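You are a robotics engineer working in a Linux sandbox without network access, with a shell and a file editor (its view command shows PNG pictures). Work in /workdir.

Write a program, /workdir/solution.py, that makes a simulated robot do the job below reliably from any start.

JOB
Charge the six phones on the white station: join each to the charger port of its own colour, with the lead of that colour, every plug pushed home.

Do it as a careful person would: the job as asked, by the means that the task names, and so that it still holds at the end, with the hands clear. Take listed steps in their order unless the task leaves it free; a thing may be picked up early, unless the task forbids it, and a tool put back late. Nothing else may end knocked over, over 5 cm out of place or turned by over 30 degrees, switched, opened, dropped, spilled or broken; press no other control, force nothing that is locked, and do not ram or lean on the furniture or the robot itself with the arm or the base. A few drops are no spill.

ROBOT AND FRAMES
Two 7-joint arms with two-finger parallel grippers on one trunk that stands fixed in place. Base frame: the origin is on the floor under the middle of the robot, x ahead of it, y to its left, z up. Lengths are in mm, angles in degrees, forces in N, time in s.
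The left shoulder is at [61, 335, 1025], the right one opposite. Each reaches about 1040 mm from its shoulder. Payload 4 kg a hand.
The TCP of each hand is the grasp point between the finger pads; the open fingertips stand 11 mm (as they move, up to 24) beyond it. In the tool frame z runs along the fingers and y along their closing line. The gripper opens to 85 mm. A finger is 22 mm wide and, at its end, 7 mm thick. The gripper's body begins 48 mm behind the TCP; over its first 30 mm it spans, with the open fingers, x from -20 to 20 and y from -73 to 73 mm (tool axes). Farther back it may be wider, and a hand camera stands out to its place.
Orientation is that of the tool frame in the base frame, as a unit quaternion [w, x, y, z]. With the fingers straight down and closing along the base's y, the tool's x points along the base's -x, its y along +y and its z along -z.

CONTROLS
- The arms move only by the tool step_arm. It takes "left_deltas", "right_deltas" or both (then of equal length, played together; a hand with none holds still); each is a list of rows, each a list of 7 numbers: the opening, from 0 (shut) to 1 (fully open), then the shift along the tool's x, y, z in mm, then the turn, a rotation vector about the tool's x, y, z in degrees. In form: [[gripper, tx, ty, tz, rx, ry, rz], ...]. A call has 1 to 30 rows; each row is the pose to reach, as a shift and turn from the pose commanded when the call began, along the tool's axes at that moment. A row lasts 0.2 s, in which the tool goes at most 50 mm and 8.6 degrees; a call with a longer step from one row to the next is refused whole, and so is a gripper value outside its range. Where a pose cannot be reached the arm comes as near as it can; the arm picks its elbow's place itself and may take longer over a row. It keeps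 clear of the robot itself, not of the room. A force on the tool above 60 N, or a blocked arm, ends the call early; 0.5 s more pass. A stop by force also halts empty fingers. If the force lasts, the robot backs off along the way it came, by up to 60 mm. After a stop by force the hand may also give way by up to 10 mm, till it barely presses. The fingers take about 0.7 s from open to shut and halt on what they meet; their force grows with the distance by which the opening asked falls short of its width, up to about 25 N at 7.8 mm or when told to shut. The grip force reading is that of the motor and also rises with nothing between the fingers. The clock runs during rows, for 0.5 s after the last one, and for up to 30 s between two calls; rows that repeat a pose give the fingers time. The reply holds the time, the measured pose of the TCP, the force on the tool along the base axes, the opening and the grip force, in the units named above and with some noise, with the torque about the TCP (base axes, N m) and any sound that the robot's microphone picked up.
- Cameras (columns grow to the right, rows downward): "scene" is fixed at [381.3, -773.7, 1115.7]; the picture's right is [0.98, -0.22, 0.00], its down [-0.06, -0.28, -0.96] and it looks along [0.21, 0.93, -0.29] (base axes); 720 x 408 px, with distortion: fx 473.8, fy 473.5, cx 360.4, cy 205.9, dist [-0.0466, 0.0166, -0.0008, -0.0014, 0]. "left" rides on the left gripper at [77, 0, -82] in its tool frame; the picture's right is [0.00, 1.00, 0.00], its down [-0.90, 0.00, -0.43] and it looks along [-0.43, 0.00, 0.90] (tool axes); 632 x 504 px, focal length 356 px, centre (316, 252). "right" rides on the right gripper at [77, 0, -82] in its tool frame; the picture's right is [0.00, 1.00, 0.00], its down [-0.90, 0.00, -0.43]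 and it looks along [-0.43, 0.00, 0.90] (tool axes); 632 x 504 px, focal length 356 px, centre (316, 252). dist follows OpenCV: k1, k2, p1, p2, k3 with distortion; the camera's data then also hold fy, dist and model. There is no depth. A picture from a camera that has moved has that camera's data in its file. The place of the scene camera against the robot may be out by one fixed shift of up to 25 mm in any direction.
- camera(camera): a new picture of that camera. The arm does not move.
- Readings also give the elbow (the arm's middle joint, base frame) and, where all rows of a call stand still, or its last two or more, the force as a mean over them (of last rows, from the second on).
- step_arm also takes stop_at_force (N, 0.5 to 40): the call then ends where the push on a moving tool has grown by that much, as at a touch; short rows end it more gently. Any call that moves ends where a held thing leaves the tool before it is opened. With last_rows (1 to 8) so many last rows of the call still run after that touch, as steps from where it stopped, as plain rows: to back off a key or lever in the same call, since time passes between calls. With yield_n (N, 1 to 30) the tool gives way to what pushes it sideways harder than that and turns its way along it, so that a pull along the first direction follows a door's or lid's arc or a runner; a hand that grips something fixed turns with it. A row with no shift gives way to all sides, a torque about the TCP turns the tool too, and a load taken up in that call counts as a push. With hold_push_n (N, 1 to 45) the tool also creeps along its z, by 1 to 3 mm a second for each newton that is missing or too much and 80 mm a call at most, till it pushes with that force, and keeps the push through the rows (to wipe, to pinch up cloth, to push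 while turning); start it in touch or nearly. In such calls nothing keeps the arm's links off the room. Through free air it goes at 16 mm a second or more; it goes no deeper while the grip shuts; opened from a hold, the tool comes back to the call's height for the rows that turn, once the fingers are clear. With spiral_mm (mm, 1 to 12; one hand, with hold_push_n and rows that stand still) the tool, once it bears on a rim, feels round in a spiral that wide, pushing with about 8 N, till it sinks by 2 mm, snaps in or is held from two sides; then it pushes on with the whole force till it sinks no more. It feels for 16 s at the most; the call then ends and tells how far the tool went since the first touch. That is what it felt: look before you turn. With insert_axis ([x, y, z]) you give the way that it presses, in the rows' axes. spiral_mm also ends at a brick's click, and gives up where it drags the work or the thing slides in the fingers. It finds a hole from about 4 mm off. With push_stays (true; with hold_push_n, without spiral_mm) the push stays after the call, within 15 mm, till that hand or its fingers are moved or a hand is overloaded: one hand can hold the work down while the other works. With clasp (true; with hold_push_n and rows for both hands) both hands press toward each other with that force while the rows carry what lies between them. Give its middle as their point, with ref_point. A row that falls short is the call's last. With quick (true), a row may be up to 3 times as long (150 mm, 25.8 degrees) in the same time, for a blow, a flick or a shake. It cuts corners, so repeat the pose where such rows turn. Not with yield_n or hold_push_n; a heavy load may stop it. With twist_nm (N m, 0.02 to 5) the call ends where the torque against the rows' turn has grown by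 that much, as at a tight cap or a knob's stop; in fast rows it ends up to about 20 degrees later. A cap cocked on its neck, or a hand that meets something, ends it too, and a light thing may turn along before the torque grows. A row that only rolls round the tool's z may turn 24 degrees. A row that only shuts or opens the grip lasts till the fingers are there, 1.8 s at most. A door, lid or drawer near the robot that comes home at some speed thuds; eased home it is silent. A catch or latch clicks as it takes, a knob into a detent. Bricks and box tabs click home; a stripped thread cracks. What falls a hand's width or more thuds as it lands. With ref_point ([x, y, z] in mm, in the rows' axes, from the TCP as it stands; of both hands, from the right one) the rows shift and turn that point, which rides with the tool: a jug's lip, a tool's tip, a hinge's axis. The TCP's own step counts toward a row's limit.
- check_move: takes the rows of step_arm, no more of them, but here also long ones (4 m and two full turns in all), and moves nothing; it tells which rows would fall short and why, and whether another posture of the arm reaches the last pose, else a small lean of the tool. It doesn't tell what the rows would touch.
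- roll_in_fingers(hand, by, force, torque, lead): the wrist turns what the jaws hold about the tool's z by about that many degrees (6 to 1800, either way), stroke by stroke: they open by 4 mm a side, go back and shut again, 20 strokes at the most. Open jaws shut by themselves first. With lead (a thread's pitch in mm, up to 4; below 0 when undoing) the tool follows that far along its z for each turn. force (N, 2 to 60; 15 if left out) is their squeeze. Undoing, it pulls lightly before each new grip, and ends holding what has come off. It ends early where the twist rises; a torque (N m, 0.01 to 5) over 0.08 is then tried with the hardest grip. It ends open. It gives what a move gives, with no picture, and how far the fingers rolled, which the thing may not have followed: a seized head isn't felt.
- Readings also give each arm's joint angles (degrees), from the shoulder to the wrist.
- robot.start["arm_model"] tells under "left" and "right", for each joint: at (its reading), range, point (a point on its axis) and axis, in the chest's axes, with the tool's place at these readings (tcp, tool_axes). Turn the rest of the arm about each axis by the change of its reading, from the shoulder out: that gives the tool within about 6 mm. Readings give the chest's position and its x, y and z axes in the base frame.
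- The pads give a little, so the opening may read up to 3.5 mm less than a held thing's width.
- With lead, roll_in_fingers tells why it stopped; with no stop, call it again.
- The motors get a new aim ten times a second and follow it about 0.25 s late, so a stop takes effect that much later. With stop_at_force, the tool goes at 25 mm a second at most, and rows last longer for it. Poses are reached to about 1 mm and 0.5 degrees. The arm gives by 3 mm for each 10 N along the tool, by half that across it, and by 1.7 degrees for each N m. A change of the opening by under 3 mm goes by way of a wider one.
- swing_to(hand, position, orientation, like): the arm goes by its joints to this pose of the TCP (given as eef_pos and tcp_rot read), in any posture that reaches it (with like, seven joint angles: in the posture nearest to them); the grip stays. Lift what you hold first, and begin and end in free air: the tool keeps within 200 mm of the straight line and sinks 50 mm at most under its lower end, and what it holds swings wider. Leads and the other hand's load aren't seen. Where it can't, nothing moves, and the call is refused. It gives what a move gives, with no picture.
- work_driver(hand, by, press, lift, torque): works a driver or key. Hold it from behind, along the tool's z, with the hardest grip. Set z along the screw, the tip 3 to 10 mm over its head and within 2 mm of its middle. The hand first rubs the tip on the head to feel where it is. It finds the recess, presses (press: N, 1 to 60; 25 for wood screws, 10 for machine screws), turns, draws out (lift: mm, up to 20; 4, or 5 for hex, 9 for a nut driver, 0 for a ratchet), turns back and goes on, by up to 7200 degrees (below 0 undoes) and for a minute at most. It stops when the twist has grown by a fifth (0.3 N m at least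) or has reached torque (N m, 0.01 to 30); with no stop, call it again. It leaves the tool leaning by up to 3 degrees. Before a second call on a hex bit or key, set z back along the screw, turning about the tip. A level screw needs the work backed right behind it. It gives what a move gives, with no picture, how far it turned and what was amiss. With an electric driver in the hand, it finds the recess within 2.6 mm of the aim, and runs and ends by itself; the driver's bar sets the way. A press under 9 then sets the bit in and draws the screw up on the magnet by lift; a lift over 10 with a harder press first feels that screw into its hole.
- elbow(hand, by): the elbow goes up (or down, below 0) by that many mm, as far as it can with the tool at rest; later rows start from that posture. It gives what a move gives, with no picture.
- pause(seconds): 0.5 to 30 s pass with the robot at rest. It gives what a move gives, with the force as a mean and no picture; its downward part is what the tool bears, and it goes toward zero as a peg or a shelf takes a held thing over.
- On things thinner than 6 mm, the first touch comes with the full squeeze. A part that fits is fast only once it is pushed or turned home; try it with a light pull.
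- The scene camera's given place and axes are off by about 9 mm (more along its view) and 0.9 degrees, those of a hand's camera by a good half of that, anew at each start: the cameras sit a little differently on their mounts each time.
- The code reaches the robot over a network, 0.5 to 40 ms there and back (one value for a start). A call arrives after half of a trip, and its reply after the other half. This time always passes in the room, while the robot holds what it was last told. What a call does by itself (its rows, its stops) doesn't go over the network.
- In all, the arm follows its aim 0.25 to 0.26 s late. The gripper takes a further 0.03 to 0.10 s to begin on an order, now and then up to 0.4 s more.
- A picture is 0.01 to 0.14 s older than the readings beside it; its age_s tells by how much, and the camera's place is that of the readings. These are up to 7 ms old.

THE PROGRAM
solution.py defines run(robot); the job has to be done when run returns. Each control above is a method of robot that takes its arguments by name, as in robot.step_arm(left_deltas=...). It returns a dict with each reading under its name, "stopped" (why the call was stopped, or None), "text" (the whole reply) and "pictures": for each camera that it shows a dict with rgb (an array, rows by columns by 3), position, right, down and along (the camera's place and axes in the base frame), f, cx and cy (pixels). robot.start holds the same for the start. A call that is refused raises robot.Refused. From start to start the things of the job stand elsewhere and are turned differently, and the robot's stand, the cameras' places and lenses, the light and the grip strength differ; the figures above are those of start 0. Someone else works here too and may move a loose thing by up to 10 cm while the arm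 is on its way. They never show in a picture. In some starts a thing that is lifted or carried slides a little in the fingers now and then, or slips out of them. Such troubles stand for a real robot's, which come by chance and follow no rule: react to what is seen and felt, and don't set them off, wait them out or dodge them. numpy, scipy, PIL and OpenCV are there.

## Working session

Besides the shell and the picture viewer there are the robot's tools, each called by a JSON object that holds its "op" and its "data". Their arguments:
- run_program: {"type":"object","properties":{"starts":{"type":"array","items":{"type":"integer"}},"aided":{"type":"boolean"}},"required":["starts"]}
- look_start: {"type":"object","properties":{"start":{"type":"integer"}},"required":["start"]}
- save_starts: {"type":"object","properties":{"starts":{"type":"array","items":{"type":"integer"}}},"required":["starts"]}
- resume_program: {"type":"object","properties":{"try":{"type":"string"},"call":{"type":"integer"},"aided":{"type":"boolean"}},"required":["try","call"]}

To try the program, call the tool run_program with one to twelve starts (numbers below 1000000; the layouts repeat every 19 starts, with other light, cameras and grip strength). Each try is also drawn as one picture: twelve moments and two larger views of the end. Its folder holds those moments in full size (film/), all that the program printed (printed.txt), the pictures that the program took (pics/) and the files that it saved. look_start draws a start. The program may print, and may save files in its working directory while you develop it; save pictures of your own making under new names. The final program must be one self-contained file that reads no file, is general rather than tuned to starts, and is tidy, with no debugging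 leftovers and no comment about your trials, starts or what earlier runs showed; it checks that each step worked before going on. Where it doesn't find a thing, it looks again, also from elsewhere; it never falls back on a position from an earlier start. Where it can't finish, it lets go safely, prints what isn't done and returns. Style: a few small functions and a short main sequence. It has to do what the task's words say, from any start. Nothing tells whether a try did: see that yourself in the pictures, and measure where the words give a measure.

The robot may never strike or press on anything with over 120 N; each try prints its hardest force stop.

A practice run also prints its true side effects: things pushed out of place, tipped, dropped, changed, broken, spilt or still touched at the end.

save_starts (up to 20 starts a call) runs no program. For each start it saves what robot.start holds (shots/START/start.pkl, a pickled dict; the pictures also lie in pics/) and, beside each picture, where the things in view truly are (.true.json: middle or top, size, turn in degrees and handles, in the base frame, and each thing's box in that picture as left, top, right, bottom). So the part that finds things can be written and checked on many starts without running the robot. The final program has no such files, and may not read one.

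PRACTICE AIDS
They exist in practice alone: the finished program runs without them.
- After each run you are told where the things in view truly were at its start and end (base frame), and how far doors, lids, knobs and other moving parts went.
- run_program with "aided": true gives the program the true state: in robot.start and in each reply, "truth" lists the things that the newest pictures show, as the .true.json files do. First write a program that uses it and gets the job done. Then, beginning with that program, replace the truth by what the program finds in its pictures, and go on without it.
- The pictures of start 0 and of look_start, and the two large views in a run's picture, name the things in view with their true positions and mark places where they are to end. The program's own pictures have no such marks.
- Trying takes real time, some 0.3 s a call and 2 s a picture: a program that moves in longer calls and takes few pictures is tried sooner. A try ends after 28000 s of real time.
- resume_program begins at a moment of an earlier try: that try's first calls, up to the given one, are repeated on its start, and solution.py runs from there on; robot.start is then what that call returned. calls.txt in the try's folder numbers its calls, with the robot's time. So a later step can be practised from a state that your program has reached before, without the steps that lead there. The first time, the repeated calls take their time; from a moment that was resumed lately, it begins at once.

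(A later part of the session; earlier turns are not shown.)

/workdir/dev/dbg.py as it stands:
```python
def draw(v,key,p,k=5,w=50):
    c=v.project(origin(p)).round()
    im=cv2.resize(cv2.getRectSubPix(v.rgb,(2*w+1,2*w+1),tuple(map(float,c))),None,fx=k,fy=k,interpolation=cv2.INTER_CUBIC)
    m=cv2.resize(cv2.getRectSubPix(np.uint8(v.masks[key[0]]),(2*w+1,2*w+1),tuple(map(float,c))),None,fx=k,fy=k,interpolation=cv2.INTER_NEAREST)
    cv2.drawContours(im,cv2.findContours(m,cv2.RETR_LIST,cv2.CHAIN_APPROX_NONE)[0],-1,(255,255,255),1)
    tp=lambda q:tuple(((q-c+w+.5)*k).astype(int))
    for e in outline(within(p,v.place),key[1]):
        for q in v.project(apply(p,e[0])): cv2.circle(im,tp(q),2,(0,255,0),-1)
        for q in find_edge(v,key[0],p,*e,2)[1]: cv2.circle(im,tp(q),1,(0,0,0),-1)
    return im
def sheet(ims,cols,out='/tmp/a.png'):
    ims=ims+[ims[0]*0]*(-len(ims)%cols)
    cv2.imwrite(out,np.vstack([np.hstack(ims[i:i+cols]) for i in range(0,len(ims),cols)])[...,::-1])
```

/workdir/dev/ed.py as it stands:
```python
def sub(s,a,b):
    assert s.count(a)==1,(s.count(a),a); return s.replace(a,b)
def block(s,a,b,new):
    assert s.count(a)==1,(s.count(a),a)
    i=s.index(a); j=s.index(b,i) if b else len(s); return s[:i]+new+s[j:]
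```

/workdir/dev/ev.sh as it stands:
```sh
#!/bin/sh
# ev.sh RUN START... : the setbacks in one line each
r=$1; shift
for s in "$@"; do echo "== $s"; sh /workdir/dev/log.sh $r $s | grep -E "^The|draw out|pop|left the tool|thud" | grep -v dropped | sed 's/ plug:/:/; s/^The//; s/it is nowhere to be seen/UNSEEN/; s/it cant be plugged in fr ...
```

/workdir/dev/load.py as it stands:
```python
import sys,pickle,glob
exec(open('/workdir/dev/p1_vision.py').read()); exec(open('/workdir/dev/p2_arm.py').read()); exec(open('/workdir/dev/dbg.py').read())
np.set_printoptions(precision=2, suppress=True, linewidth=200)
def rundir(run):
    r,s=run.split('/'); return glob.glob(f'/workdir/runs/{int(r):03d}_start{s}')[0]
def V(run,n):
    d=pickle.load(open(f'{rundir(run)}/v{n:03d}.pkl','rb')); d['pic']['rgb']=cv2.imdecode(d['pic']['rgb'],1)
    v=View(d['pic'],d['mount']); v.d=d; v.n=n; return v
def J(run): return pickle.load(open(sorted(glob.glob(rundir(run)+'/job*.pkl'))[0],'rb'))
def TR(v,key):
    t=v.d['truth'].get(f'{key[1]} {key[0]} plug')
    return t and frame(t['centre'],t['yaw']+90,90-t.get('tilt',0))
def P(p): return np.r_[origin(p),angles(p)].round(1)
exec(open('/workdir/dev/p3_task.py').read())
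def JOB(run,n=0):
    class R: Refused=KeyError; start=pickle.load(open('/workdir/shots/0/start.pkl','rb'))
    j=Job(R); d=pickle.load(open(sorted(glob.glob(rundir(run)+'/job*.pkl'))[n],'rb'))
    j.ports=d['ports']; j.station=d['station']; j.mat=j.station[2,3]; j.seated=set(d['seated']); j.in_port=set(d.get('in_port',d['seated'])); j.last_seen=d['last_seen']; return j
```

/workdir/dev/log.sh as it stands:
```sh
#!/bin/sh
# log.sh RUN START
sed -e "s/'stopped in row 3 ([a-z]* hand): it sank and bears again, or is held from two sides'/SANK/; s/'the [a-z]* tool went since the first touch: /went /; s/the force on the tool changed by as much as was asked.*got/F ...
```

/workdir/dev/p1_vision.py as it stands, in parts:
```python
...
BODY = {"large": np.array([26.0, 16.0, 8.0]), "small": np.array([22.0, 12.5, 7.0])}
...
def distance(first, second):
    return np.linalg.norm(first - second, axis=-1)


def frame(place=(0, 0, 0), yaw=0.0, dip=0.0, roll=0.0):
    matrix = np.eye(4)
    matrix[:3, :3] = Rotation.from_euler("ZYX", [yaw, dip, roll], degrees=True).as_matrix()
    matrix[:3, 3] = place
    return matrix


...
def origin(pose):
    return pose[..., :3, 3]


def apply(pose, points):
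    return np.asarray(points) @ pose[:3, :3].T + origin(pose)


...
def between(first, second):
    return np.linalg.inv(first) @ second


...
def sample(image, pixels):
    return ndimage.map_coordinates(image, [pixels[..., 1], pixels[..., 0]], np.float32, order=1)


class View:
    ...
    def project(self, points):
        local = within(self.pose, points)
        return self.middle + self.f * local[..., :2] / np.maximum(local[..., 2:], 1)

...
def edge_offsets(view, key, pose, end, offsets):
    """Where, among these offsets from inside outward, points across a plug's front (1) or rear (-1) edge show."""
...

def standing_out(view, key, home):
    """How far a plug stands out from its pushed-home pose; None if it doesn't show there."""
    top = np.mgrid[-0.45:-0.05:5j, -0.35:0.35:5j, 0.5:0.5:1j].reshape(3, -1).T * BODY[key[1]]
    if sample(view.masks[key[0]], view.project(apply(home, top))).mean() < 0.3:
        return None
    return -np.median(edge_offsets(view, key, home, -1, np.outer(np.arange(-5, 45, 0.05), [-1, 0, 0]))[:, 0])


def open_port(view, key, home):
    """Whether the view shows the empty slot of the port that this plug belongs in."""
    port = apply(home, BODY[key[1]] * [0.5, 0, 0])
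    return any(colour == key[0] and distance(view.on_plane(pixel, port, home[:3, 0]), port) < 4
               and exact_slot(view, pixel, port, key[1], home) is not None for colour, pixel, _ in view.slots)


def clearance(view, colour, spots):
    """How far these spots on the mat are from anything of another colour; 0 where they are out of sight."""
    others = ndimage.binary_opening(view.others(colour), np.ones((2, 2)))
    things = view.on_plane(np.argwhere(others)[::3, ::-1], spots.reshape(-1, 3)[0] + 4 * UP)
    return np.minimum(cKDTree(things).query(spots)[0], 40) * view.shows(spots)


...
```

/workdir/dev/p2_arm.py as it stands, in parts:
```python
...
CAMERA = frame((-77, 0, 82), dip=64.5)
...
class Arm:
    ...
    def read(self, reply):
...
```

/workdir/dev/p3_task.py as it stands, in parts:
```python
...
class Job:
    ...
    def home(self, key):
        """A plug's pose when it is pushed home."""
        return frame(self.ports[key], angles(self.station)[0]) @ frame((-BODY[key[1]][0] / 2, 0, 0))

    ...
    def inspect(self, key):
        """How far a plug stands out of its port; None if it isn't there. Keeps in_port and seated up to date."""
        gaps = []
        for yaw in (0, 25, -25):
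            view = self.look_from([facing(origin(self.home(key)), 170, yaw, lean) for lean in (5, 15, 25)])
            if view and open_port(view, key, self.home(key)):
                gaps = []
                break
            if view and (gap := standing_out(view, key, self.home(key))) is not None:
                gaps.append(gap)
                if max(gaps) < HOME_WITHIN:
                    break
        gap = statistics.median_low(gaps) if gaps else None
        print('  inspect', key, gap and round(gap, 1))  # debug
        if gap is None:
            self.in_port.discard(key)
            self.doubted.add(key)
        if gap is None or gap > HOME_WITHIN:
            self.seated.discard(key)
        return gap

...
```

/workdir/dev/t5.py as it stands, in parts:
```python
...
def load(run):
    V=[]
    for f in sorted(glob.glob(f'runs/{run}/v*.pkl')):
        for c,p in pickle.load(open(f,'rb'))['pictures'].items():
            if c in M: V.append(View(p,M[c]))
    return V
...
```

{"op": "run_program", "data": {"starts": [198,199,200,201,202,203,204,205,206,207], "aided": true}}

```text
start 198: the program ran to its end; ended at 649 s after 332 calls; force stops 0; side effects: none; picture: runs/024_start198/film.png
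truly, at the start (base frame, mm): red lead middle [545.0, 50.0, 770.0]; large red plug middle [525.0, 144.0, 772.0], turned 0.0 degrees; small red plug middle [565.0, 141.0, 771.0], turned 0.0 degrees; yellow lead middle [473.0, -163.0, 770.0]; large yellow plug middle [453.0, -69.0, 772.0], turned 0.0 degrees; small yellow plug middle [493.0, -72.0, 771.0], turned 0.0 degrees; blue lead middle [545.0, 263.0, 770.0]; large blue plug middle [525.0, 357.0, 772.0], turned 0.0 degrees; small blue plug middle [565.0, 354.0, 771.0], turned 0.0 degrees; pink lead middle [473.0, 263.0, 770.0]; large pink plug middle [453.0, 357.0, 772.0], turned 0.0 degrees; small pink plug middle [493.0, 354.0, 771.0], turned 0.0 degrees; purple lead middle [545.0, -163.0, 770.0]; large purple plug middle [525.0, -69.0, 772.0], turned 0.0 degrees; small purple plug middle [565.0, -72.0, 771.0], turned 0.0 degrees; orange lead middle [473.0, 50.0, 770.0]
truly, at the end (base frame, mm): red lead middle [527.0, 245.0, 789.0]; large red plug middle [587.0, 172.0, 788.0], turned -92.0 degrees; small red plug middle [611.0, 290.0, 823.0], turned -90.0 degrees; yellow lead middle [533.0, 204.0, 791.0]; large yellow plug middle [587.0, 240.0, 789.0], turned -89.0 degrees; small yellow plug middle [611.0, 202.0, 823.0], turned -90.0 degrees; blue lead middle [545.0, 263.0, 770.0]; large blue plug middle [525.0, 357.0, 772.0], turned 0.0 degrees; small blue plug middle [565.0, 354.0, 771.0], turned 0.0 degrees; pink lead middle [472.0, 263.0, 770.0]; large pink plug middle [453.0, 357.0, 772.0], turned -2.0 degrees; small pink plug middle [493.0, 354.0, 771.0], turned 0.0 degrees; purple lead middle [545.0, -163.0, 770.0]; large purple plug middle [525.0, -69.0, 772.0], turned 0.0 degrees; small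 purple plug middle [565.0, -72.0, 771.0], turned 0.0 degrees; orange lead middle [473.0, 50.0, 770.0]
2 drops 1 setbacks ['All twelve plugs are pushed home.\n'] real 1671 sim 649.4 pics 82

start 199: the program ran to its end; ended at 1443 s after 759 calls; force stops 0; side effects: none; picture: runs/024_start199/film.png
truly, at the start (base frame, mm): red lead middle [630.0, 24.0, 770.0]; large red plug middle [611.0, 118.0, 772.0], turned 0.0 degrees; small red plug middle [651.0, 115.0, 771.0], turned 0.0 degrees; yellow lead middle [558.0, -189.0, 770.0]; large yellow plug middle [538.0, -95.0, 772.0], turned 0.0 degrees; small yellow plug middle [578.0, -98.0, 771.0], turned 0.0 degrees; blue lead middle [631.0, 237.0, 770.0]; large blue plug middle [611.0, 331.0, 772.0], turned 0.0 degrees; small blue plug middle [651.0, 328.0, 771.0], turned 0.0 degrees; pink lead middle [559.0, 237.0, 770.0]; large pink plug middle [539.0, 331.0, 772.0], turned 0.0 degrees; small pink plug middle [579.0, 328.0, 771.0], turned 0.0 degrees; purple lead middle [630.0, -189.0, 770.0]; large purple plug middle [610.0, -95.0, 772.0], turned 0.0 degrees; small purple plug middle [650.0, -98.0, 771.0], turned 0.0 degrees; orange lead middle [559.0, 24.0, 770.0]
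truly, at the end (base frame, mm): red lead middle [612.0, 220.0, 790.0]; large red plug middle [673.0, 147.0, 788.0], turned -94.0 degrees; small red plug middle [698.0, 265.0, 824.0], turned -90.0 degrees; yellow lead middle [581.0, 170.0, 799.0]; large yellow plug middle [673.0, 214.0, 788.0], turned 90.0 degrees; small yellow plug middle [642.0, 169.0, 825.0], turned -71.0 degrees; blue lead middle [630.0, 236.0, 770.0]; large blue plug middle [611.0, 332.0, 772.0], turned 0.0 degrees; small blue plug middle [651.0, 327.0, 771.0], turned 0.0 degrees; pink lead middle [559.0, 238.0, 770.0]; large pink plug middle [539.0, 331.0, 772.0], turned 0.0 degrees; small pink plug middle [579.0, 329.0, 771.0], turned 0.0 degrees; purple lead middle [630.0, -189.0, 770.0]; large purple plug middle [610.0, -95.0, 772.0], turned 0.0 degrees; small purple plug middle [650.0, -98.0, 771.0], turned 0.0 degrees; orange lead middle [559.0, 24.0, 770.0]
2 drops 10 setbacks ['Not plugged in: small yellow plug.\n'] real 3309 sim 1443.0 pics 196

start 200: the program ran to its end; ended at 1285 s after 670 calls; force stops 0; side effects: none; picture: runs/024_start200/film.png
truly, at the start (base frame, mm): red lead middle [595.0, 0.0, 770.0]; large red plug middle [575.0, 94.0, 772.0], turned 0.0 degrees; small red plug middle [615.0, 91.0, 771.0], turned 0.0 degrees; yellow lead middle [523.0, -213.0, 770.0]; large yellow plug middle [503.0, -119.0, 772.0], turned 0.0 degrees; small yellow plug middle [543.0, -122.0, 771.0], turned 0.0 degrees; blue lead middle [595.0, 213.0, 770.0]; large blue plug middle [575.0, 307.0, 772.0], turned 0.0 degrees; small blue plug middle [615.0, 304.0, 771.0], turned 0.0 degrees; pink lead middle [523.0, 213.0, 770.0]; large pink plug middle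 [503.0, 307.0, 772.0], turned 0.0 degrees; small pink plug middle [543.0, 304.0, 771.0], turned 0.0 degrees; purple lead middle [595.0, -213.0, 770.0]; large purple plug middle [575.0, -119.0, 772.0], turned 0.0 degrees; small purple plug middle [615.0, -122.0, 771.0], turned 0.0 degrees; orange lead middle [523.0, 0.0, 770.0]
truly, at the end (base frame, mm): red lead middle [554.0, 124.0, 793.0]; large red plug middle [637.0, 122.0, 789.0], turned 90.0 degrees; small red plug middle [582.0, 42.0, 771.0], turned 1.0 degrees; yellow lead middle [603.0, 160.0, 781.0]; large yellow plug middle [637.0, 190.0, 788.0], turned -90.0 degrees; small yellow plug middle [659.0, 160.0, 813.0], turned -116.0 degrees; blue lead middle [597.0, 213.0, 770.0]; large blue plug middle [575.0, 308.0, 772.0], turned 4.0 degrees; small blue plug middle [616.0, 303.0, 771.0], turned 1.0 degrees; pink lead middle [521.0, 212.0, 770.0]; large pink plug middle [497.0, 309.0, 772.0], turned 2.0 degrees; small pink plug middle [546.0, 299.0, 771.0], turned -1.0 degrees; purple lead middle [595.0, -213.0, 770.0]; large purple plug middle [575.0, -119.0, 772.0], turned 0.0 degrees; small purple plug middle [615.0, -122.0, 771.0], turned 0.0 degrees; orange lead middle [523.0, 0.0, 770.0]
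2 drops 11 setbacks ['Not plugged in: small yellow plug.\n'] real 2997 sim 1285.3 pics 170

start 201: the program ran to its end; ended at 2668 s after 1163 calls; force stops 0; side effects: none; picture: runs/024_start201/film.png
truly, at the start (base frame, mm): red lead middle [645.0, -150.0, 770.0]; large red plug middle [625.0, -56.0, 772.0], turned 0.0 degrees; small red plug middle [665.0, -59.0, 771.0], turned 0.0 degrees; yellow lead middle [573.0, -363.0, 770.0]; large yellow plug middle [553.0, -269.0, 772.0], turned 0.0 degrees; small yellow plug middle [593.0, -272.0, 771.0], turned 0.0 degrees; blue lead middle [645.0, 63.0, 770.0]; large blue plug middle [625.0, 157.0, 772.0], turned 0.0 degrees; small blue plug middle [665.0, 154.0, 771.0], turned 0.0 degrees; pink lead middle [573.0, 63.0, 770.0]; large pink plug middle [553.0, 157.0, 772.0], turned 0.0 degrees; small pink plug middle [593.0, 154.0, 771.0], turned 0.0 degrees; purple lead middle [645.0, -363.0, 770.0]; large purple plug middle [625.0, -269.0, 772.0], turned 0.0 degrees; small purple plug middle [665.0, -272.0, 771.0], turned 0.0 degrees; orange lead middle [573.0, -150.0, 770.0]
truly, at the end (base frame, mm): red lead middle [655.0, 64.0, 791.0]; large red plug middle [688.0, -28.0, 788.0], turned -90.0 degrees; small red plug middle [712.0, 90.0, 824.0], turned -89.0 degrees; yellow lead middle [576.0, 35.0, 771.0]; small yellow plug middle [712.0, 4.0, 823.0], turned -91.0 degrees; blue lead middle [650.0, 64.0, 770.0]; large blue plug middle [625.0, 157.0, 772.0], turned 1.0 degrees; small blue plug middle [667.0, 155.0, 771.0], turned 4.0 degrees; pink lead middle [572.0, 63.0, 770.0]; large pink plug middle [553.0, 157.0, 772.0], turned 0.0 degrees; small pink plug middle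 [593.0, 154.0, 771.0], turned 0.0 degrees; purple lead middle [645.0, -363.0, 770.0]; large purple plug middle [625.0, -269.0, 772.0], turned 0.0 degrees; small purple plug middle [665.0, -272.0, 771.0], turned 0.0 degrees; orange lead middle [573.0, -150.0, 770.0]; large orange plug middle [553.0, -56.0, 772.0], turned 0.0 degrees
2 drops 19 setbacks ['Not plugged in: large yellow plug.\n'] real 5729 sim 2668.0 pics 282

start 202: the program ran to its end; ended at 2083 s after 1175 calls; force stops 0; side effects: none; picture: runs/024_start202/film.png
truly, at the start (base frame, mm): red lead middle [595.0, -50.0, 770.0]; large red plug middle [575.0, 44.0, 772.0], turned 0.0 degrees; small red plug middle [615.0, 41.0, 771.0], turned 0.0 degrees; yellow lead middle [523.0, -263.0, 770.0]; large yellow plug middle [503.0, -169.0, 772.0], turned 0.0 degrees; small yellow plug middle [543.0, -172.0, 771.0], turned 0.0 degrees; blue lead middle [595.0, 163.0, 770.0]; large blue plug middle [575.0, 257.0, 772.0], turned 0.0 degrees; small blue plug middle [615.0, 254.0, 771.0], turned 0.0 degrees; pink lead middle [523.0, 163.0, 770.0]; large pink plug middle [503.0, 257.0, 772.0], turned 0.0 degrees; small pink plug middle [543.0, 254.0, 771.0], turned 0.0 degrees; purple lead middle [595.0, -263.0, 770.0]; large purple plug middle [575.0, -169.0, 772.0], turned 0.0 degrees; small purple plug middle [615.0, -172.0, 771.0], turned 0.0 degrees; orange lead middle [523.0, -50.0, 770.0]
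truly, at the end (base frame, mm): red lead middle [566.0, 137.0, 787.0]; large red plug middle [638.0, 72.0, 788.0], turned -90.0 degrees; small red plug middle [529.0, 238.0, 774.0], turned 165.0 degrees; yellow lead middle [567.0, 139.0, 799.0]; large yellow plug middle [638.0, 140.0, 788.0], turned 90.0 degrees; small yellow plug middle [649.0, 109.0, 807.0], turned -99.0 degrees; blue lead middle [593.0, 163.0, 770.0]; large blue plug middle [575.0, 257.0, 772.0], turned 0.0 degrees; small blue plug middle [615.0, 254.0, 771.0], turned 0.0 degrees; pink lead middle [471.0, 192.0, 733.0]; large pink plug middle [474.0, 232.0, 694.0], turned 157.0 degrees; purple lead middle [595.0, -263.0, 770.0]; large purple plug middle [575.0, -169.0, 772.0], turned 0.0 degrees; small purple plug middle [615.0, -172.0, 771.0], turned 0.0 degrees; orange lead middle [523.0, -51.0, 770.0]; large orange plug middle [503.0, 44.0, 772.0], turned 0.0 degrees
2 drops 20 setbacks ['Not plugged in: small red plug, small yellow plug.\n'] real 4735 sim 2082.6 pics 287

start 203: the program ran to its end; ended at 1095 s after 609 calls; force stops 0; side effects: none; picture: runs/024_start203/film.png
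truly, at the start (base frame, mm): red lead middle [595.0, -100.0, 770.0]; large red plug middle [575.0, -6.0, 772.0], turned 0.0 degrees; small red plug middle [615.0, -9.0, 771.0], turned 0.0 degrees; yellow lead middle [523.0, -313.0, 770.0]; large yellow plug middle [503.0, -219.0, 772.0], turned 0.0 degrees; small yellow plug middle [543.0, -222.0, 771.0], turned 0.0 degrees; blue lead middle [595.0, 113.0, 770.0]; large blue plug middle [575.0, 207.0, 772.0], turned 0.0 degrees; small blue plug middle [615.0, 204.0, 771.0], turned 0.0 degrees; pink lead middle [523.0, 113.0, 770.0]; large pink plug middle [503.0, 207.0, 772.0], turned 0.0 degrees; small pink plug middle [543.0, 204.0, 771.0], turned 0.0 degrees; purple lead middle [595.0, -313.0, 770.0]; large purple plug middle [575.0, -219.0, 772.0], turned 0.0 degrees; small purple plug middle [615.0, -222.0, 771.0], turned 0.0 degrees; orange lead middle [523.0, -100.0, 770.0]
truly, at the end (base frame, mm): red lead middle [549.0, 94.0, 778.0]; large red plug middle [637.0, 22.0, 789.0], turned -90.0 degrees; small red plug middle [534.0, 221.0, 773.0], turned -11.0 degrees; yellow lead middle [584.0, 38.0, 787.0]; large yellow plug middle [637.0, 90.0, 788.0], turned 91.0 degrees; small yellow plug middle [660.0, 51.0, 823.0], turned -89.0 degrees; blue lead middle [595.0, 113.0, 770.0]; large blue plug middle [575.0, 207.0, 772.0], turned 0.0 degrees; small blue plug middle [615.0, 204.0, 771.0], turned 0.0 degrees; pink lead middle [519.0, 110.0, 770.0]; small pink plug middle [550.0, 196.0, 771.0], turned 0.0 degrees; purple lead middle [595.0, -313.0, 770.0]; large purple plug middle [575.0, -219.0, 772.0], turned 0.0 degrees; small purple plug middle [615.0, -222.0, 771.0], turned 0.0 degrees; orange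 lead middle [523.0, -100.0, 770.0]; large orange plug middle [503.0, -6.0, 772.0], turned 0.0 degrees
2 drops 11 setbacks ['Not plugged in: small red plug.\n'] real 2805 sim 1095.4 pics 148

start 204: the program ran to its end; ended at 1038 s after 505 calls; force stops 0; side effects: none; picture: runs/024_start204/film.png
truly, at the start (base frame, mm): red lead middle [595.0, 0.0, 770.0]; large red plug middle [575.0, 94.0, 772.0], turned 0.0 degrees; small red plug middle [615.0, 91.0, 771.0], turned 0.0 degrees; yellow lead middle [523.0, -213.0, 770.0]; large yellow plug middle [503.0, -119.0, 772.0], turned 0.0 degrees; small yellow plug middle [543.0, -122.0, 771.0], turned 0.0 degrees; blue lead middle [595.0, 213.0, 770.0]; large blue plug middle [575.0, 307.0, 772.0], turned 0.0 degrees; small blue plug middle [615.0, 304.0, 771.0], turned 0.0 degrees; pink lead middle [523.0, 213.0, 770.0]; large pink plug middle [503.0, 307.0, 772.0], turned 0.0 degrees; small pink plug middle [543.0, 304.0, 771.0], turned 0.0 degrees; purple lead middle [595.0, -213.0, 770.0]; large purple plug middle [575.0, -119.0, 772.0], turned 0.0 degrees; small purple plug middle [615.0, -122.0, 771.0], turned 0.0 degrees; orange lead middle [523.0, 0.0, 770.0]
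truly, at the end (base frame, mm): red lead middle [584.0, 198.0, 793.0]; large red plug middle [637.0, 122.0, 788.0], turned -92.0 degrees; small red plug middle [661.0, 240.0, 824.0], turned -90.0 degrees; yellow lead middle [588.0, 148.0, 790.0]; large yellow plug middle [637.0, 190.0, 788.0], turned -90.0 degrees; small yellow plug middle [661.0, 151.0, 823.0], turned -90.0 degrees; blue lead middle [611.0, 213.0, 770.0]; large blue plug middle [574.0, 305.0, 772.0], turned 9.0 degrees; small blue plug middle [617.0, 305.0, 771.0], turned 5.0 degrees; pink lead middle [514.0, 214.0, 770.0]; large pink plug middle [501.0, 308.0, 772.0], turned -11.0 degrees; small pink plug middle [543.0, 304.0, 771.0], turned 0.0 degrees; purple lead middle [595.0, -213.0, 770.0]; large purple plug middle [575.0, -119.0, 772.0], turned 0.0 degrees; small purple plug middle [615.0, -122.0, 771.0], turned 0.0 degrees; orange lead middle [529.0, 0.0, 770.0]
2 drops 5 setbacks ['All twelve plugs are pushed home.\n'] real 2501 sim 1038.5 pics 127

start 205: the program ran to its end; ended at 643 s after 325 calls; force stops 0; side effects: none; picture: runs/024_start205/film.png
truly, at the start (base frame, mm): red lead middle [645.0, -150.0, 770.0]; large red plug middle [625.0, -56.0, 772.0], turned 0.0 degrees; small red plug middle [665.0, -59.0, 771.0], turned 0.0 degrees; yellow lead middle [573.0, -363.0, 770.0]; large yellow plug middle [553.0, -269.0, 772.0], turned 0.0 degrees; small yellow plug middle [593.0, -272.0, 771.0], turned 0.0 degrees; blue lead middle [645.0, 63.0, 770.0]; large blue plug middle [625.0, 157.0, 772.0], turned 0.0 degrees; small blue plug middle [665.0, 154.0, 771.0], turned 0.0 degrees; pink lead middle [573.0, 63.0, 770.0]; large pink plug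 middle [553.0, 157.0, 772.0], turned 0.0 degrees; small pink plug middle [593.0, 154.0, 771.0], turned 0.0 degrees; purple lead middle [645.0, -363.0, 770.0]; large purple plug middle [625.0, -269.0, 772.0], turned 0.0 degrees; small purple plug middle [665.0, -272.0, 771.0], turned 0.0 degrees; orange lead middle [573.0, -150.0, 770.0]
truly, at the end (base frame, mm): red lead middle [637.0, 46.0, 791.0]; large red plug middle [687.0, -28.0, 788.0], turned -90.0 degrees; small red plug middle [711.0, 90.0, 823.0], turned -89.0 degrees; yellow lead middle [634.0, 4.0, 791.0]; large yellow plug middle [687.0, 40.0, 789.0], turned -90.0 degrees; small yellow plug middle [711.0, 2.0, 824.0], turned -90.0 degrees; blue lead middle [654.0, 63.0, 770.0]; large blue plug middle [626.0, 156.0, 772.0], turned 7.0 degrees; small blue plug middle [665.0, 154.0, 771.0], turned 0.0 degrees; pink lead middle [573.0, 63.0, 770.0]; large pink plug middle [553.0, 157.0, 772.0], turned 0.0 degrees; small pink plug middle [593.0, 154.0, 771.0], turned 0.0 degrees; purple lead middle [645.0, -363.0, 770.0]; large purple plug middle [625.0, -269.0, 772.0], turned 0.0 degrees; small purple plug middle [665.0, -272.0, 771.0], turned 0.0 degrees; orange lead middle [573.0, -150.0, 770.0]
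2 drops 2 setbacks ['All twelve plugs are pushed home.\n'] real 1481 sim 643.1 pics 75

start 206: the program ran to its end; ended at 901 s after 501 calls; force stops 0; side effects: none; picture: runs/024_start206/film.png
truly, at the start (base frame, mm): red lead middle [595.0, -50.0, 770.0]; large red plug middle [575.0, 44.0, 772.0], turned 0.0 degrees; small red plug middle [615.0, 41.0, 771.0], turned 0.0 degrees; yellow lead middle [523.0, -263.0, 770.0]; large yellow plug middle [503.0, -169.0, 772.0], turned 0.0 degrees; small yellow plug middle [543.0, -172.0, 771.0], turned 0.0 degrees; blue lead middle [595.0, 163.0, 770.0]; large blue plug middle [575.0, 257.0, 772.0], turned 0.0 degrees; small blue plug middle [615.0, 254.0, 771.0], turned 0.0 degrees; pink lead middle [523.0, 163.0, 770.0]; large pink plug middle [503.0, 257.0, 772.0], turned 0.0 degrees; small pink plug middle [543.0, 254.0, 771.0], turned 0.0 degrees; purple lead middle [595.0, -263.0, 770.0]; large purple plug middle [575.0, -169.0, 772.0], turned 0.0 degrees; small purple plug middle [615.0, -172.0, 771.0], turned 0.0 degrees; orange lead middle [523.0, -50.0, 770.0]
truly, at the end (base frame, mm): red lead middle [577.0, 140.0, 799.0]; large red plug middle [637.0, 72.0, 788.0], turned -91.0 degrees; small red plug middle [662.0, 190.0, 823.0], turned 91.0 degrees; yellow lead middle [589.0, 133.0, 797.0]; large yellow plug middle [637.0, 140.0, 789.0], turned -90.0 degrees; small yellow plug middle [661.0, 101.0, 823.0], turned -88.0 degrees; blue lead middle [595.0, 163.0, 770.0]; large blue plug middle [575.0, 257.0, 772.0], turned 1.0 degrees; small blue plug middle [615.0, 253.0, 771.0], turned 0.0 degrees; pink lead middle [523.0, 163.0, 770.0]; large pink plug middle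 [503.0, 257.0, 772.0], turned 0.0 degrees; small pink plug middle [543.0, 254.0, 771.0], turned 0.0 degrees; purple lead middle [595.0, -263.0, 770.0]; large purple plug middle [575.0, -169.0, 772.0], turned 0.0 degrees; small purple plug middle [615.0, -172.0, 771.0], turned 0.0 degrees; orange lead middle [523.0, -50.0, 770.0]
2 drops 7 setbacks ['All twelve plugs are pushed home.\n'] real 2414 sim 900.6 pics 111

start 207: the program ran to its end; ended at 1491 s after 740 calls; force stops 0; side effects: none; picture: runs/024_start207/film.png
truly, at the start (base frame, mm): red lead middle [595.0, -100.0, 770.0]; large red plug middle [575.0, -6.0, 772.0], turned 0.0 degrees; small red plug middle [615.0, -9.0, 771.0], turned 0.0 degrees; yellow lead middle [523.0, -313.0, 770.0]; large yellow plug middle [503.0, -219.0, 772.0], turned 0.0 degrees; small yellow plug middle [543.0, -222.0, 771.0], turned 0.0 degrees; blue lead middle [595.0, 113.0, 770.0]; large blue plug middle [575.0, 207.0, 772.0], turned 0.0 degrees; small blue plug middle [615.0, 204.0, 771.0], turned 0.0 degrees; pink lead middle [523.0, 113.0, 770.0]; large pink plug middle [503.0, 207.0, 772.0], turned 0.0 degrees; small pink plug middle [543.0, 204.0, 771.0], turned 0.0 degrees; purple lead middle [595.0, -313.0, 770.0]; large purple plug middle [575.0, -219.0, 772.0], turned 0.0 degrees; small purple plug middle [615.0, -222.0, 771.0], turned 0.0 degrees; orange lead middle [523.0, -100.0, 770.0]
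truly, at the end (base frame, mm): red lead middle [583.0, 96.0, 797.0]; large red plug middle [637.0, 22.0, 788.0], turned -90.0 degrees; small red plug middle [661.0, 140.0, 824.0], turned -90.0 degrees; yellow lead middle [528.0, 90.0, 778.0]; large yellow plug middle [447.0, 114.0, 665.0], turned -30.0 degrees; small yellow plug middle [661.0, 53.0, 823.0], turned -91.0 degrees; blue lead middle [595.0, 111.0, 770.0]; large blue plug middle [575.0, 207.0, 772.0], turned 0.0 degrees; small blue plug middle [615.0, 200.0, 771.0], turned 1.0 degrees; pink lead middle [523.0, 113.0, 770.0]; large pink plug middle [503.0, 207.0, 772.0], turned 0.0 degrees; small pink plug middle [543.0, 204.0, 771.0], turned 0.0 degrees; purple lead middle [596.0, -313.0, 770.0]; large purple plug middle [576.0, -218.0, 772.0], turned 0.0 degrees; small purple plug middle [615.0, -222.0, 771.0], turned 0.0 degrees; orange lead middle [522.0, -100.0, 770.0]
2 drops 10 setbacks ['Not plugged in: large yellow plug.\n'] real 3189 sim 1490.8 pics 199
```

```bash
cd /workdir; sed -i 's/"^The|draw out|pop/"^The|trail|draw out|pop/' dev/ev.sh; sh dev/ev.sh 24 198 199 200 201 202 203 204 205 206 207
```

```text
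== 198
DROP redS aim|S red: UNSEEN.|DROP yellowS mouth|
== 199
DROP redL wedge|L red: UNSEEN.|DROP yellowL wedge|2 S yellow: UNSEEN.|trail 6 45|draw out 622. 174. 836. 15. -20. 0. 564. 117. 824|2 S yellow: UNSEEN.|S red: it didnt snap home.|trail 6 45|draw out 606. 164. 842. 9. 0. 0. 570. 94. 825. 60|2 S yellow: UNSEEN.|trail 6 45|draw out 602. 157. 845. 9. -20. 0. 564. 93. 824. |2 S yellow: UNSEEN.|
== 200
DROP redL wedge|2 L red: MISSED.|trail 6 45|# 211 406.2 heard: pop|draw out 586. 243. 818. -11. 0. 0. 535. 300. 825.|L red: NOREACH.|DROP yellowS mouth|2 S yellow: it didnt snap home.|# 306 586.3 row 3 left: the held thing left the t|2 S yellow: MISSED.|2 S yellow: UNSEEN.|trail 6 14|S yellow: it is no longer where it was.|L red: SLID.|
== 201
DROP redL wedge|L red: HOWLAY.|# 126 264 heard: pop|2 L red: HOWLAY.|DROP yellowL over|2 L yellow: UNSEEN.|trail 6 36|draw out 567. -69. 808. 12. 0. 0. 654. 55. 825. 6|L yellow: UNSEEN.|L red: HOWLAY.|L red: SLID.|L yellow: UNSEEN.|trail 6 34|draw out 565. -42. 801. 18. -20. 0. 648. 103. 824|# 543 1235.2 heard: pop|2 L yellow: UNSEEN.|trail 6 34|draw out 519. 36. 794. -14. -20. 0. 648. 82. 830.|L yellow: UNSEEN.|2 S red: it is no longer where it was.|trail 6 45|draw out 660. 90. 801. 59. -20. 0. 651. 165. 824.|2 S red: HOWLAY.|S red: NOREACH.|S red: MISSED.|trail 6 45|draw out 590. 16. 804. 18. 0. 0. 584. 115. 825. 5|S yellow: it didnt snap home.|
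== 202
DROP redL wedge|L red: it is no longer where it was.|# 176 373.9 heard: pop|L red: STOPPED.|L red: it didnt snap home.|DROP yellowL wedge|L red: MISSED.|# 331 666.6 went 13.3 -7.1 5.6 heard: pop SANK|S yellow: it is no longer where it was.|S yellow: UNSEEN.|trail 6 45|draw out 610. 62. 828. -28. 0. 0. 534. 75. 825. 5|S red: UNSEEN.|6 S red: HOWLAY.|S red: OTHER.|# 827 1497.1 heard: pop|2 S yellow: MISSED.|2 S yellow: UNSEEN.|trail 6 6|2 S yellow: UNSEEN.|
== 203
DROP redL wedge|L red: MISSED.|L red: UNSEEN.|trail 6 45|draw out 588. 132. 822. -8. 0. 0. 535. 190. 825. |L red: MISSED.|DROP yellowL wedge|2 S red: MISSED.|S red: it is no longer where it was.|S red: HOWLAY.|# 509 942.8 heard: pop|2 S red: MISSED.|trail 6 45|draw out 539. 238. 792. -80. 0. 0. 535. 170. 833.|2 S red: MISSED.|
== 204
DROP redS aim|2 S red: UNSEEN.|trail 6 45|draw out 601. 222. 806. 9. 0. 0. 534. 255. 825. 5|S red: MISSED.|DROP yellowL over|2 L yellow: UNSEEN.|trail 6 36|draw out 476. 81. 792. -22. 0. 0. 600. 65. 828. 5|
== 205
DROP redS side|2 S red: UNSEEN.|trail 6 45|draw out 639. -95. 795. -85. -20. 0. 649. -164. 8|DROP yellowS mouth|
== 206
DROP redS mouth|2 S red: MISSED.|S red: HOWLAY.|DROP yellowL wedge|2 L yellow: MISSED.|trail 6 45|draw out 568. 109. 832. -31. 0. 0. 560. 10. 825. |S red: MISSED.|L yellow: it didnt snap home.|
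== 207
L yellow: HOWLAY.|DROP yellowL over|2 L yellow: UNSEEN.|DROP redS mouth|2 S red: MISSED.|S red: UNSEEN.|trail 6 31|draw out 466. 38. 794. -18. -20. 0. 599. 117. 834|2 L yellow: UNSEEN.|trail 6 30|draw out 492. 33. 797. 1. 0. 0. 605. 160. 825. 60|2 L yellow: UNSEEN.|
```

```bash
cd /workdir; for s in 199 200; do echo == $s; sh dev/log.sh 24 $s | grep -E "inspect|port was|draw out|snap" | cut -c1-100| tr '\n' '|'; echo; done
cat > /tmp/ins.py <<'E'
exec(open('/workdir/dev/load.py').read())
import os
def inspections(run):
    j=JOB(run)
    for f in sorted(glob.glob(rundir(run)+'/v*.pkl')):
        d=pickle.load(open(f,'rb')); aim=apply(d['hand']@CAMERA,[170,0,0])
        for k in j.ports:
            if distance(aim,origin(j.home(k)))<6: yield j,k,V(run,int(f[-7:-4]))
E
cat > /tmp/t.py <<'E'
exec(open('/tmp/ins.py').read())
ims=[]
for run,key in (('24/199',('yellow','small')),('24/200',('red','small'))):
    for j,k,v in [x for x in inspections(run) if x[1]==key][:3]:
        t=TR(v,k); print(run,v.n,open_port(v,k,j.home(k)),standing_out(v,k,j.home(k)),None if t is None else P(between(j.home(k),t)))
        ims.append(cv2.resize(v.rgb[130:330,200:440,::-1],None,fx=1.8,fy=1.8))
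while len(ims)%3: ims.append(0*ims[0])
cv2.imwrite('/tmp/a.png',np.vstack([np.hstack(ims[i:i+3]) for i in range(0,len(ims),3)]))
E
python3 /tmp/t.py
```

```text
== 199
 # 82 156.1 went 6.7 -0.4 1.2 heard: snap SANK| # 195 445.9 went 8.3 -0.5 1.8 heard: snap SANK| # 221 504.6 went 7.1 -0.6 1.1 heard: snap SANK| # 285 637 went 12.5 1.3 2.1 heard: snap SANK| inspect redL -0.5| inspect yellowS 2.7| inspect yellowL -0.4| inspect redS 41.2| inspect yellowS None| draw out 622. 174. 836. 15. -20. 0. 564. 117. 824. 588. 141. 836. 2.0| inspect redS 12.3|TheS red plug: it didnt snap home.| inspect redS -1.3| draw out 606. 164. 842. 9. 0. 0. 570. 94. 825. 600. 152. 851. 1.9| draw out 602. 157. 845. 9. -20. 0. 564. 93. 824. 600. 155. 859. 2.3| inspect redL -0.2| inspect yellowL -0.9| inspect redS -1.7|
== 200
 # 82 156.4 went 6.4 0 1 heard: snap SANK| draw out 586. 243. 818. -11. 0. 0. 535. 300. 825. 536. 300. 825. 3.2| inspect yellowS 7.6|TheS yellow plug: it didnt snap home.| inspect yellowS 8.3|TheS yellow plug: it didnt snap home.| inspect yellowS 11.9| # 331 639 went 8.2 -0.4 1.4 heard: snap SANK| inspect yellowS 10.3| # 655 1268.5 went 9 0.1 2.1 heard: snap SANK| inspect redL -1.3| inspect yellowL -0.7| inspect redS 0.6|
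24/199 66 False 2.6749999999999727 [-4.2  0.  -0.8  1.1  0.   0. ]
24/199 67 False 2.849999999999972 [-4.2  0.  -0.8  1.1  0.   0. ]
24/199 68 False 2.649999999999973 [-4.2  0.  -0.8  1.1  0.   0. ]
24/200 169 False 0.6499999999999799 [ -79.5 -197.7  -52.6   91.1    0.     0. ]
```

View /tmp/a.png

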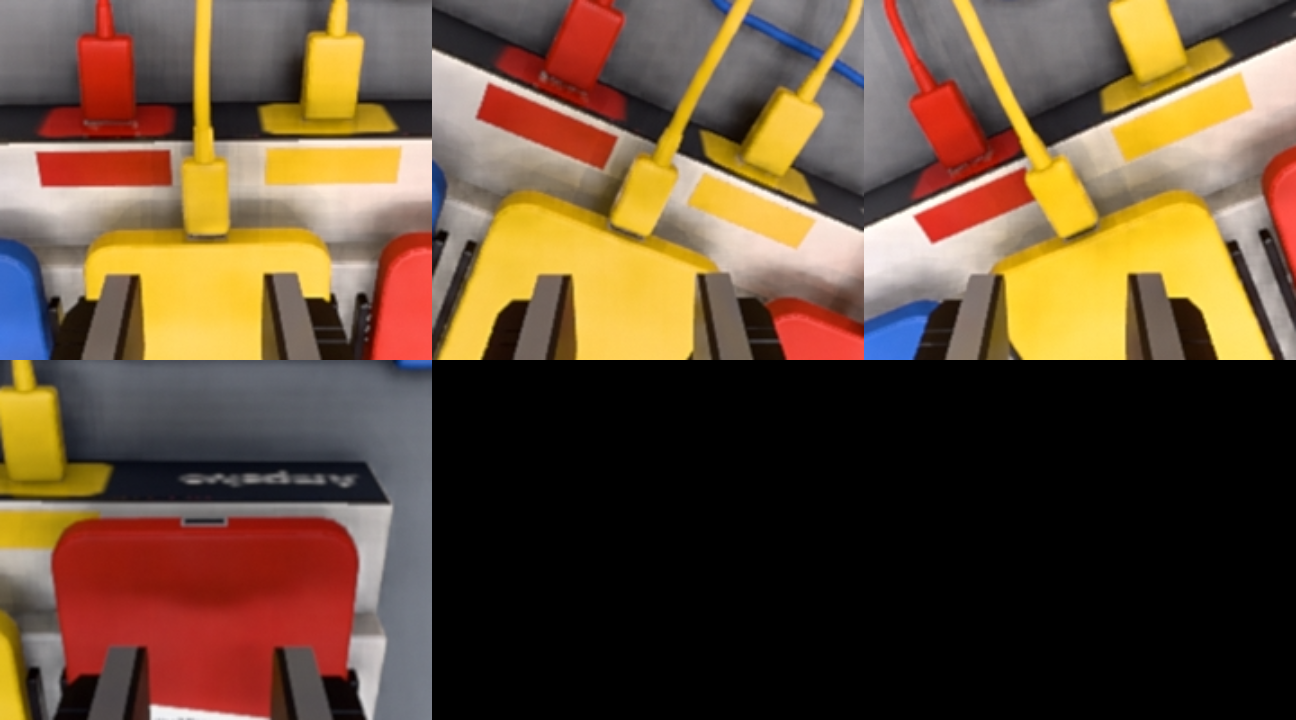

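```bash
cd /workdir; nproc; cat > /tmp/t.py <<'E'
exec(open('/tmp/ins.py').read())
from multiprocessing import Pool
def one(d):
    run=f"{int(d.split('/')[-1][:3])}/{d.split('start')[-1]}"; out=[]
    try:
      for j,k,v in inspections(run):
        h=j.home(k); t=TR(v,k)
        gap=-np.median(edge_offsets(v, k, h, -1, np.outer(np.arange(-5, 45, 0.05), [-1, 0, 0]))[:, 0])
        top = np.mgrid[-0.45:-0.05:5j, -0.35:0.35:5j, 0.5:0.5:1j].reshape(3, -1).T
        f=lambda s,g: float(sample(v.masks[k[0]], v.project(apply(h,(top+[0,s,0])*BODY[k[1]]-[g,0,0]))).mean())
        out.append(dict(run=run,n=v.n,key=k,op=open_port(v,k,h),gap=gap,home=f(0,0),mid=f(0,gap),l=f(-1.1,gap),r=f(1.1,gap),true=None if t is None else P(between(h,t))))
    except Exception as e: print(run,repr(e))
    return out
ds=[d for d in sorted(glob.glob('/workdir/runs/0*_start*')) if int(d.split('/')[-1][:3]) in (16,17,18,19,23,24)]
with Pool(4) as p: R=sum(p.map(one,ds),[])
pickle.dump(R,open('/tmp/R.pkl','wb')); print(len(R))
E
OMP_NUM_THREADS=1 timeout 560 python3 /tmp/t.py; cat > /tmp/t2.py <<'E'
import pickle,numpy as np
R=pickle.load(open('/tmp/R.pkl','rb'))
good=[r for r in R if (r['true'] is not None and np.linalg.norm(r['true'][:3])<2.5) or (r['true'] is None and r['key'][0]=='orange' and r['gap']<1)]
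print(len(good),'op',sum(r['op'] for r in good),'mid',np.sort([r['mid'] for r in good])[:8].round(2),'side',np.sort([min(r['l'],r['r']) for r in good])[-8:].round(2), np.sort([r['mid']-min(r['l'],r['r']) for r in good])[:12].round(2))
seen=set()
for r in R:
    if any(r is g for g in good): continue
    t=None if r['true'] is None else tuple(r['true'][[0,1,2,3]].round().astype(int).tolist())
    sig=(r['run'],r['key'],t and tuple(np.round(np.array(t[:3])/6)),r['op'],r['mid']-min(r['l'],r['r'])>0.4)
    if sig in seen: continue
    seen.add(sig); print(r['run'],r['n'],r['key'][0][:3],r['key'][1][0],'OP'*r['op'],'%.0f h%.1f m%.1f s%.1f'%(r['gap'],r['home'],r['mid'],min(r['l'],r['r'])),*(t or ()))
E
python3 /tmp/t2.py
```

```text
2
16/129 TypeError("'NoneType' object is not subscriptable")
1016
809 op 0 mid [0.   0.12 0.13 0.16 0.17 0.4  0.4  0.4 ] side [0.05 0.05 0.08 0.08 0.09 0.23 0.24 0.31] [0.   0.12 0.13 0.16 0.17 0.4  0.4  0.4  0.4  0.4  0.41 0.43]
16/125 76 pin s  0 h1.0 m1.0 s0.0 -2 -1 -1 1
16/125 79 blu s  -2 h0.8 m0.8 s0.0 -1 -2 -1 2
17/129 148 pin l OP 5 h1.0 m1.0 s0.0 -4 0 0 4
17/129 220 blu s  12 h0.8 m0.6 s0.0 -3 2 -2 -2
17/129 224 red s OP 8 h0.0 m0.0 s0.0 -141 -201 -46 149
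17/135 103 blu s  1 h1.0 m1.0 s0.0 -2 0 -1 -1
17/135 108 ora s  12 h1.0 m0.5 s0.0
17/137 288 red s  6 h0.0 m0.0 s0.0 -104 -37 -45 24
18/155 67 pin s  9 h0.0 m0.0 s0.0 -36 -10 -44 0
19/175 82 ora s  14 h1.0 m0.5 s0.0
19/177 263 ora s  13 h0.9 m0.4 s0.0
19/178 180 ora l  2 h1.0 m1.0 s0.0
19/179 278 pin s  3 h1.0 m1.0 s0.0 -4 -1 1 2
19/180 99 yel s  4 h0.4 m0.3 s0.2 -2 -8 0 24
19/180 103 yel s  6 h0.7 m0.5 s0.3 -2 -5 -6 19
19/184 150 yel s  3 h0.9 m0.8 s0.0 -1 2 0 -1
23/190 227 red s  -0 h1.0 m1.0 s1.0 -27 -3 -2 4
23/191 118 yel s  17 h0.9 m0.4 s0.0 -2 -2 0 5
23/191 119 yel s  20 h0.8 m0.3 s0.0 -2 -2 0 5
23/191 122 red s  9 h0.4 m0.0 s0.0 -53 -167 -48 -60
23/191 152 red l  -1 h0.9 m1.0 s0.0 2 2 0 -5
23/192 183 red s OP 13 h0.0 m0.0 s0.0 -24 -3 -46 64
23/193 272 red s  9 h1.0 m1.0 s0.0 -10 1 -1 0
23/193 279 red s  9 h0.6 m0.3 s0.0 -3 -6 2 2
23/194 161 red s  18 h1.0 m1.0 s1.0 -45 -1 0 14
23/194 170 red s  23 h1.0 m1.0 s1.0 -49 -5 0 16
23/194 182 red s  31 h1.0 m1.0 s1.0 -54 2 -13 12
23/195 267 red l  -3 h1.0 m1.0 s0.0 2 1 0 179
23/195 268 yel l  -3 h1.0 m1.0 s0.0 2 1 1 0
23/195 269 red s  -4 h1.0 m1.0 s0.0 2 0 -1 0
23/196 240 red s  -1 h0.6 m0.7 s0.7 -87 -16 -44 10
23/197 203 red s  22 h1.0 m1.0 s1.0 -88 -155 -52 -50
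24/198 23 red s OP 16 h0.0 m0.5 s0.0 -16 -8 -17 12
24/198 71 yel s  8 h0.7 m0.5 s0.0 -6 5 0 -14
24/198 73 yel s  12 h0.6 m0.3 s0.0 -6 5 0 -14
24/199 66 yel s  3 h1.0 m1.0 s0.0 -4 0 -1 1
24/199 75 yel s OP 3 h1.0 m1.0 s0.0 -4 0 -1 1
24/200 60 yel s  8 h0.7 m0.4 s0.0 -4 7 -8 -22
24/200 62 yel s  9 h0.4 m0.1 s0.0 -4 7 -8 -22
24/200 63 yel s  8 h1.0 m0.8 s0.0 -5 2 -10 -10
24/200 65 yel s  14 h0.8 m0.3 s0.0 -5 2 -10 -10
24/200 73 yel s  8 h0.7 m0.5 s0.0 -4 6 -11 -21
24/200 74 yel s  41 h1.0 m0.0 s0.0 -4 6 -11 -21
24/200 169 red s  1 h1.0 m1.0 s1.0 -80 -198 -53 91
24/201 181 red l OP -2 h0.0 m0.0 s0.0 -21 48 -7 -30
24/201 183 red s  9 h0.0 m0.0 s0.0 -61 -42 -42 -59
24/201 271 yel s  14 h1.0 m0.6 s0.0 -10 4 -2 -10
24/201 273 yel s  18 h0.8 m0.3 s0.0 -10 4 -2 -10
24/202 66 red l  7 h1.0 m0.9 s0.0 -4 2 -8 155
24/202 72 red l  13 h1.0 m0.8 s0.1 -3 4 -8 152
24/202 75 yel s OP 11 h0.0 m0.0 s0.0 -12 -35 -12 14
24/202 77 red s  9 h0.0 m0.0 s0.0 -45 -126 -41 -13
24/202 149 red l OP -1 h0.0 m0.0 s0.0 -93 179 -12 17
24/202 179 yel s  5 h0.6 m0.5 s0.0 -1 4 0 -14
24/202 181 yel s  9 h0.6 m0.2 s0.0 -1 4 0 -14
24/202 188 yel s  13 h0.2 m0.5 s0.0 -10 6 -16 -10
24/202 190 yel s  15 h0.1 m0.0 s0.0 -10 6 -16 -10
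24/203 80 red s  5 h1.0 m1.0 s1.0 -34 0 -2 -3
24/204 23 red s OP 15 h0.0 m0.6 s0.0 -16 -6 -17 13
24/205 64 yel s  9 h0.9 m0.6 s0.0 -6 4 0 -13
24/205 66 yel s  13 h0.7 m0.3 s0.0 -6 4 0 -13
24/206 23 red s  43 h0.9 m0.2 s0.0 -4 -2 -8 6
24/206 25 red s  8 h1.0 m1.0 s0.0 -4 -2 -8 6
24/207 74 red s  11 h0.8 m0.6 s0.0 -6 -4 -7 9
24/207 75 red s  27 h0.7 m0.0 s0.0 -6 -4 -7 9
```

```bash
cd /workdir; cat > /tmp/e.py <<'E'
exec(open('/workdir/dev/ed.py').read())
f='/workdir/dev/p1_vision.py'; s=open(f).read()
s=block(s,'def standing_out(','def clearance(','''def standing_out(view, key, home):
    """How far a plug stands out from its pushed-home pose, also with a phone that has slid; None if it isn't there."""
    top = np.mgrid[-0.45:-0.05:5j, -0.35:0.35:5j, 0.5:0.5:1j].reshape(3, -1).T
    patches = (top + np.outer([1.1, 0, -1.1], [0, 1, 0])[:, None]) * BODY[key[1]]
    for slid in range(0, 70, 5):
        pose = home @ frame((-slid, 0, 0))
        left, middle, right = sample(view.masks[key[0]], view.project(apply(pose, patches))).mean(1)
        if min(left, right) < 0.4:
            break
    if middle - min(left, right) < 0.3:
        return None
    return slid - np.median(edge_offsets(view, key, pose, -1, np.outer(np.arange(-5, 45, 0.05), [-1, 0, 0]))[:, 0])


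''')
open(f,'w').write(s)
f='/workdir/dev/p3_task.py'; s=open(f).read()
s=sub(s,'''            if view and open_port(view, key, self.home(key)):
                gaps = []
                break
''','')
open(f,'w').write(s)
E
python3 /tmp/e.py; cat > /tmp/t.py <<'E'
exec(open('/tmp/ins.py').read())
R=pickle.load(open('/tmp/R.pkl','rb')); JJ={}; seen=set(); same=0
for r in R:
    j=JJ.get(r['run']) or JJ.setdefault(r['run'],JOB(r['run']))
    g=standing_out(V(r['run'],r['n']),r['key'],j.home(r['key'])); old=None if r['op'] or r['home']<0.3 else r['gap']
    if (g is None)==(old is None) and (g is None or abs(g-old)<0.01): same+=1; continue
    sig=(r['run'],r['key'],g and round(g/8))
    if sig not in seen: seen.add(sig); print(r['run'],r['n'],r['key'],old and round(old),g and round(g),r['true'] is not None and r['true'][:4].round())
print(same)
E
python3 /tmp/t.py
```

```text
17/129 148 ('pink', 'large') None 5 [-4. -0. -0.  4.]
19/180 99 ('yellow', 'small') 4 None [-2. -8. -0. 24.]
23/190 227 ('red', 'small') 0 21 [-27.  -3.  -2.   4.]
23/191 122 ('red', 'small') 9 None [ -53. -167.  -48.  -60.]
23/194 161 ('red', 'small') 18 46 [-45.  -1.  -0.  14.]
23/194 162 ('red', 'small') 18 56 [-45.  -1.  -0.  14.]
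23/194 169 ('red', 'small') 19 44 [-45.  -2.  -0.  14.]
23/194 176 ('red', 'small') 25 None [-50.  -5.  -0.  16.]
23/194 183 ('red', 'small') 31 67 [-54.   2. -13.  12.]
23/194 185 ('red', 'small') 31 74 [-54.  -0. -13.  13.]
23/196 240 ('red', 'small') -1 None [-87. -16. -44.  10.]
23/197 203 ('red', 'small') 22 None [ -88. -155.  -52.  -50.]
24/199 75 ('yellow', 'small') None 3 [-4.  0. -1.  1.]
24/200 169 ('red', 'small') 1 None [ -80. -198.  -53.   91.]
24/201 275 ('yellow', 'small') 12 14 [-10.   4.  -2. -10.]
24/203 80 ('red', 'small') 5 33 [-34.  -0.  -2.  -3.]
941
```

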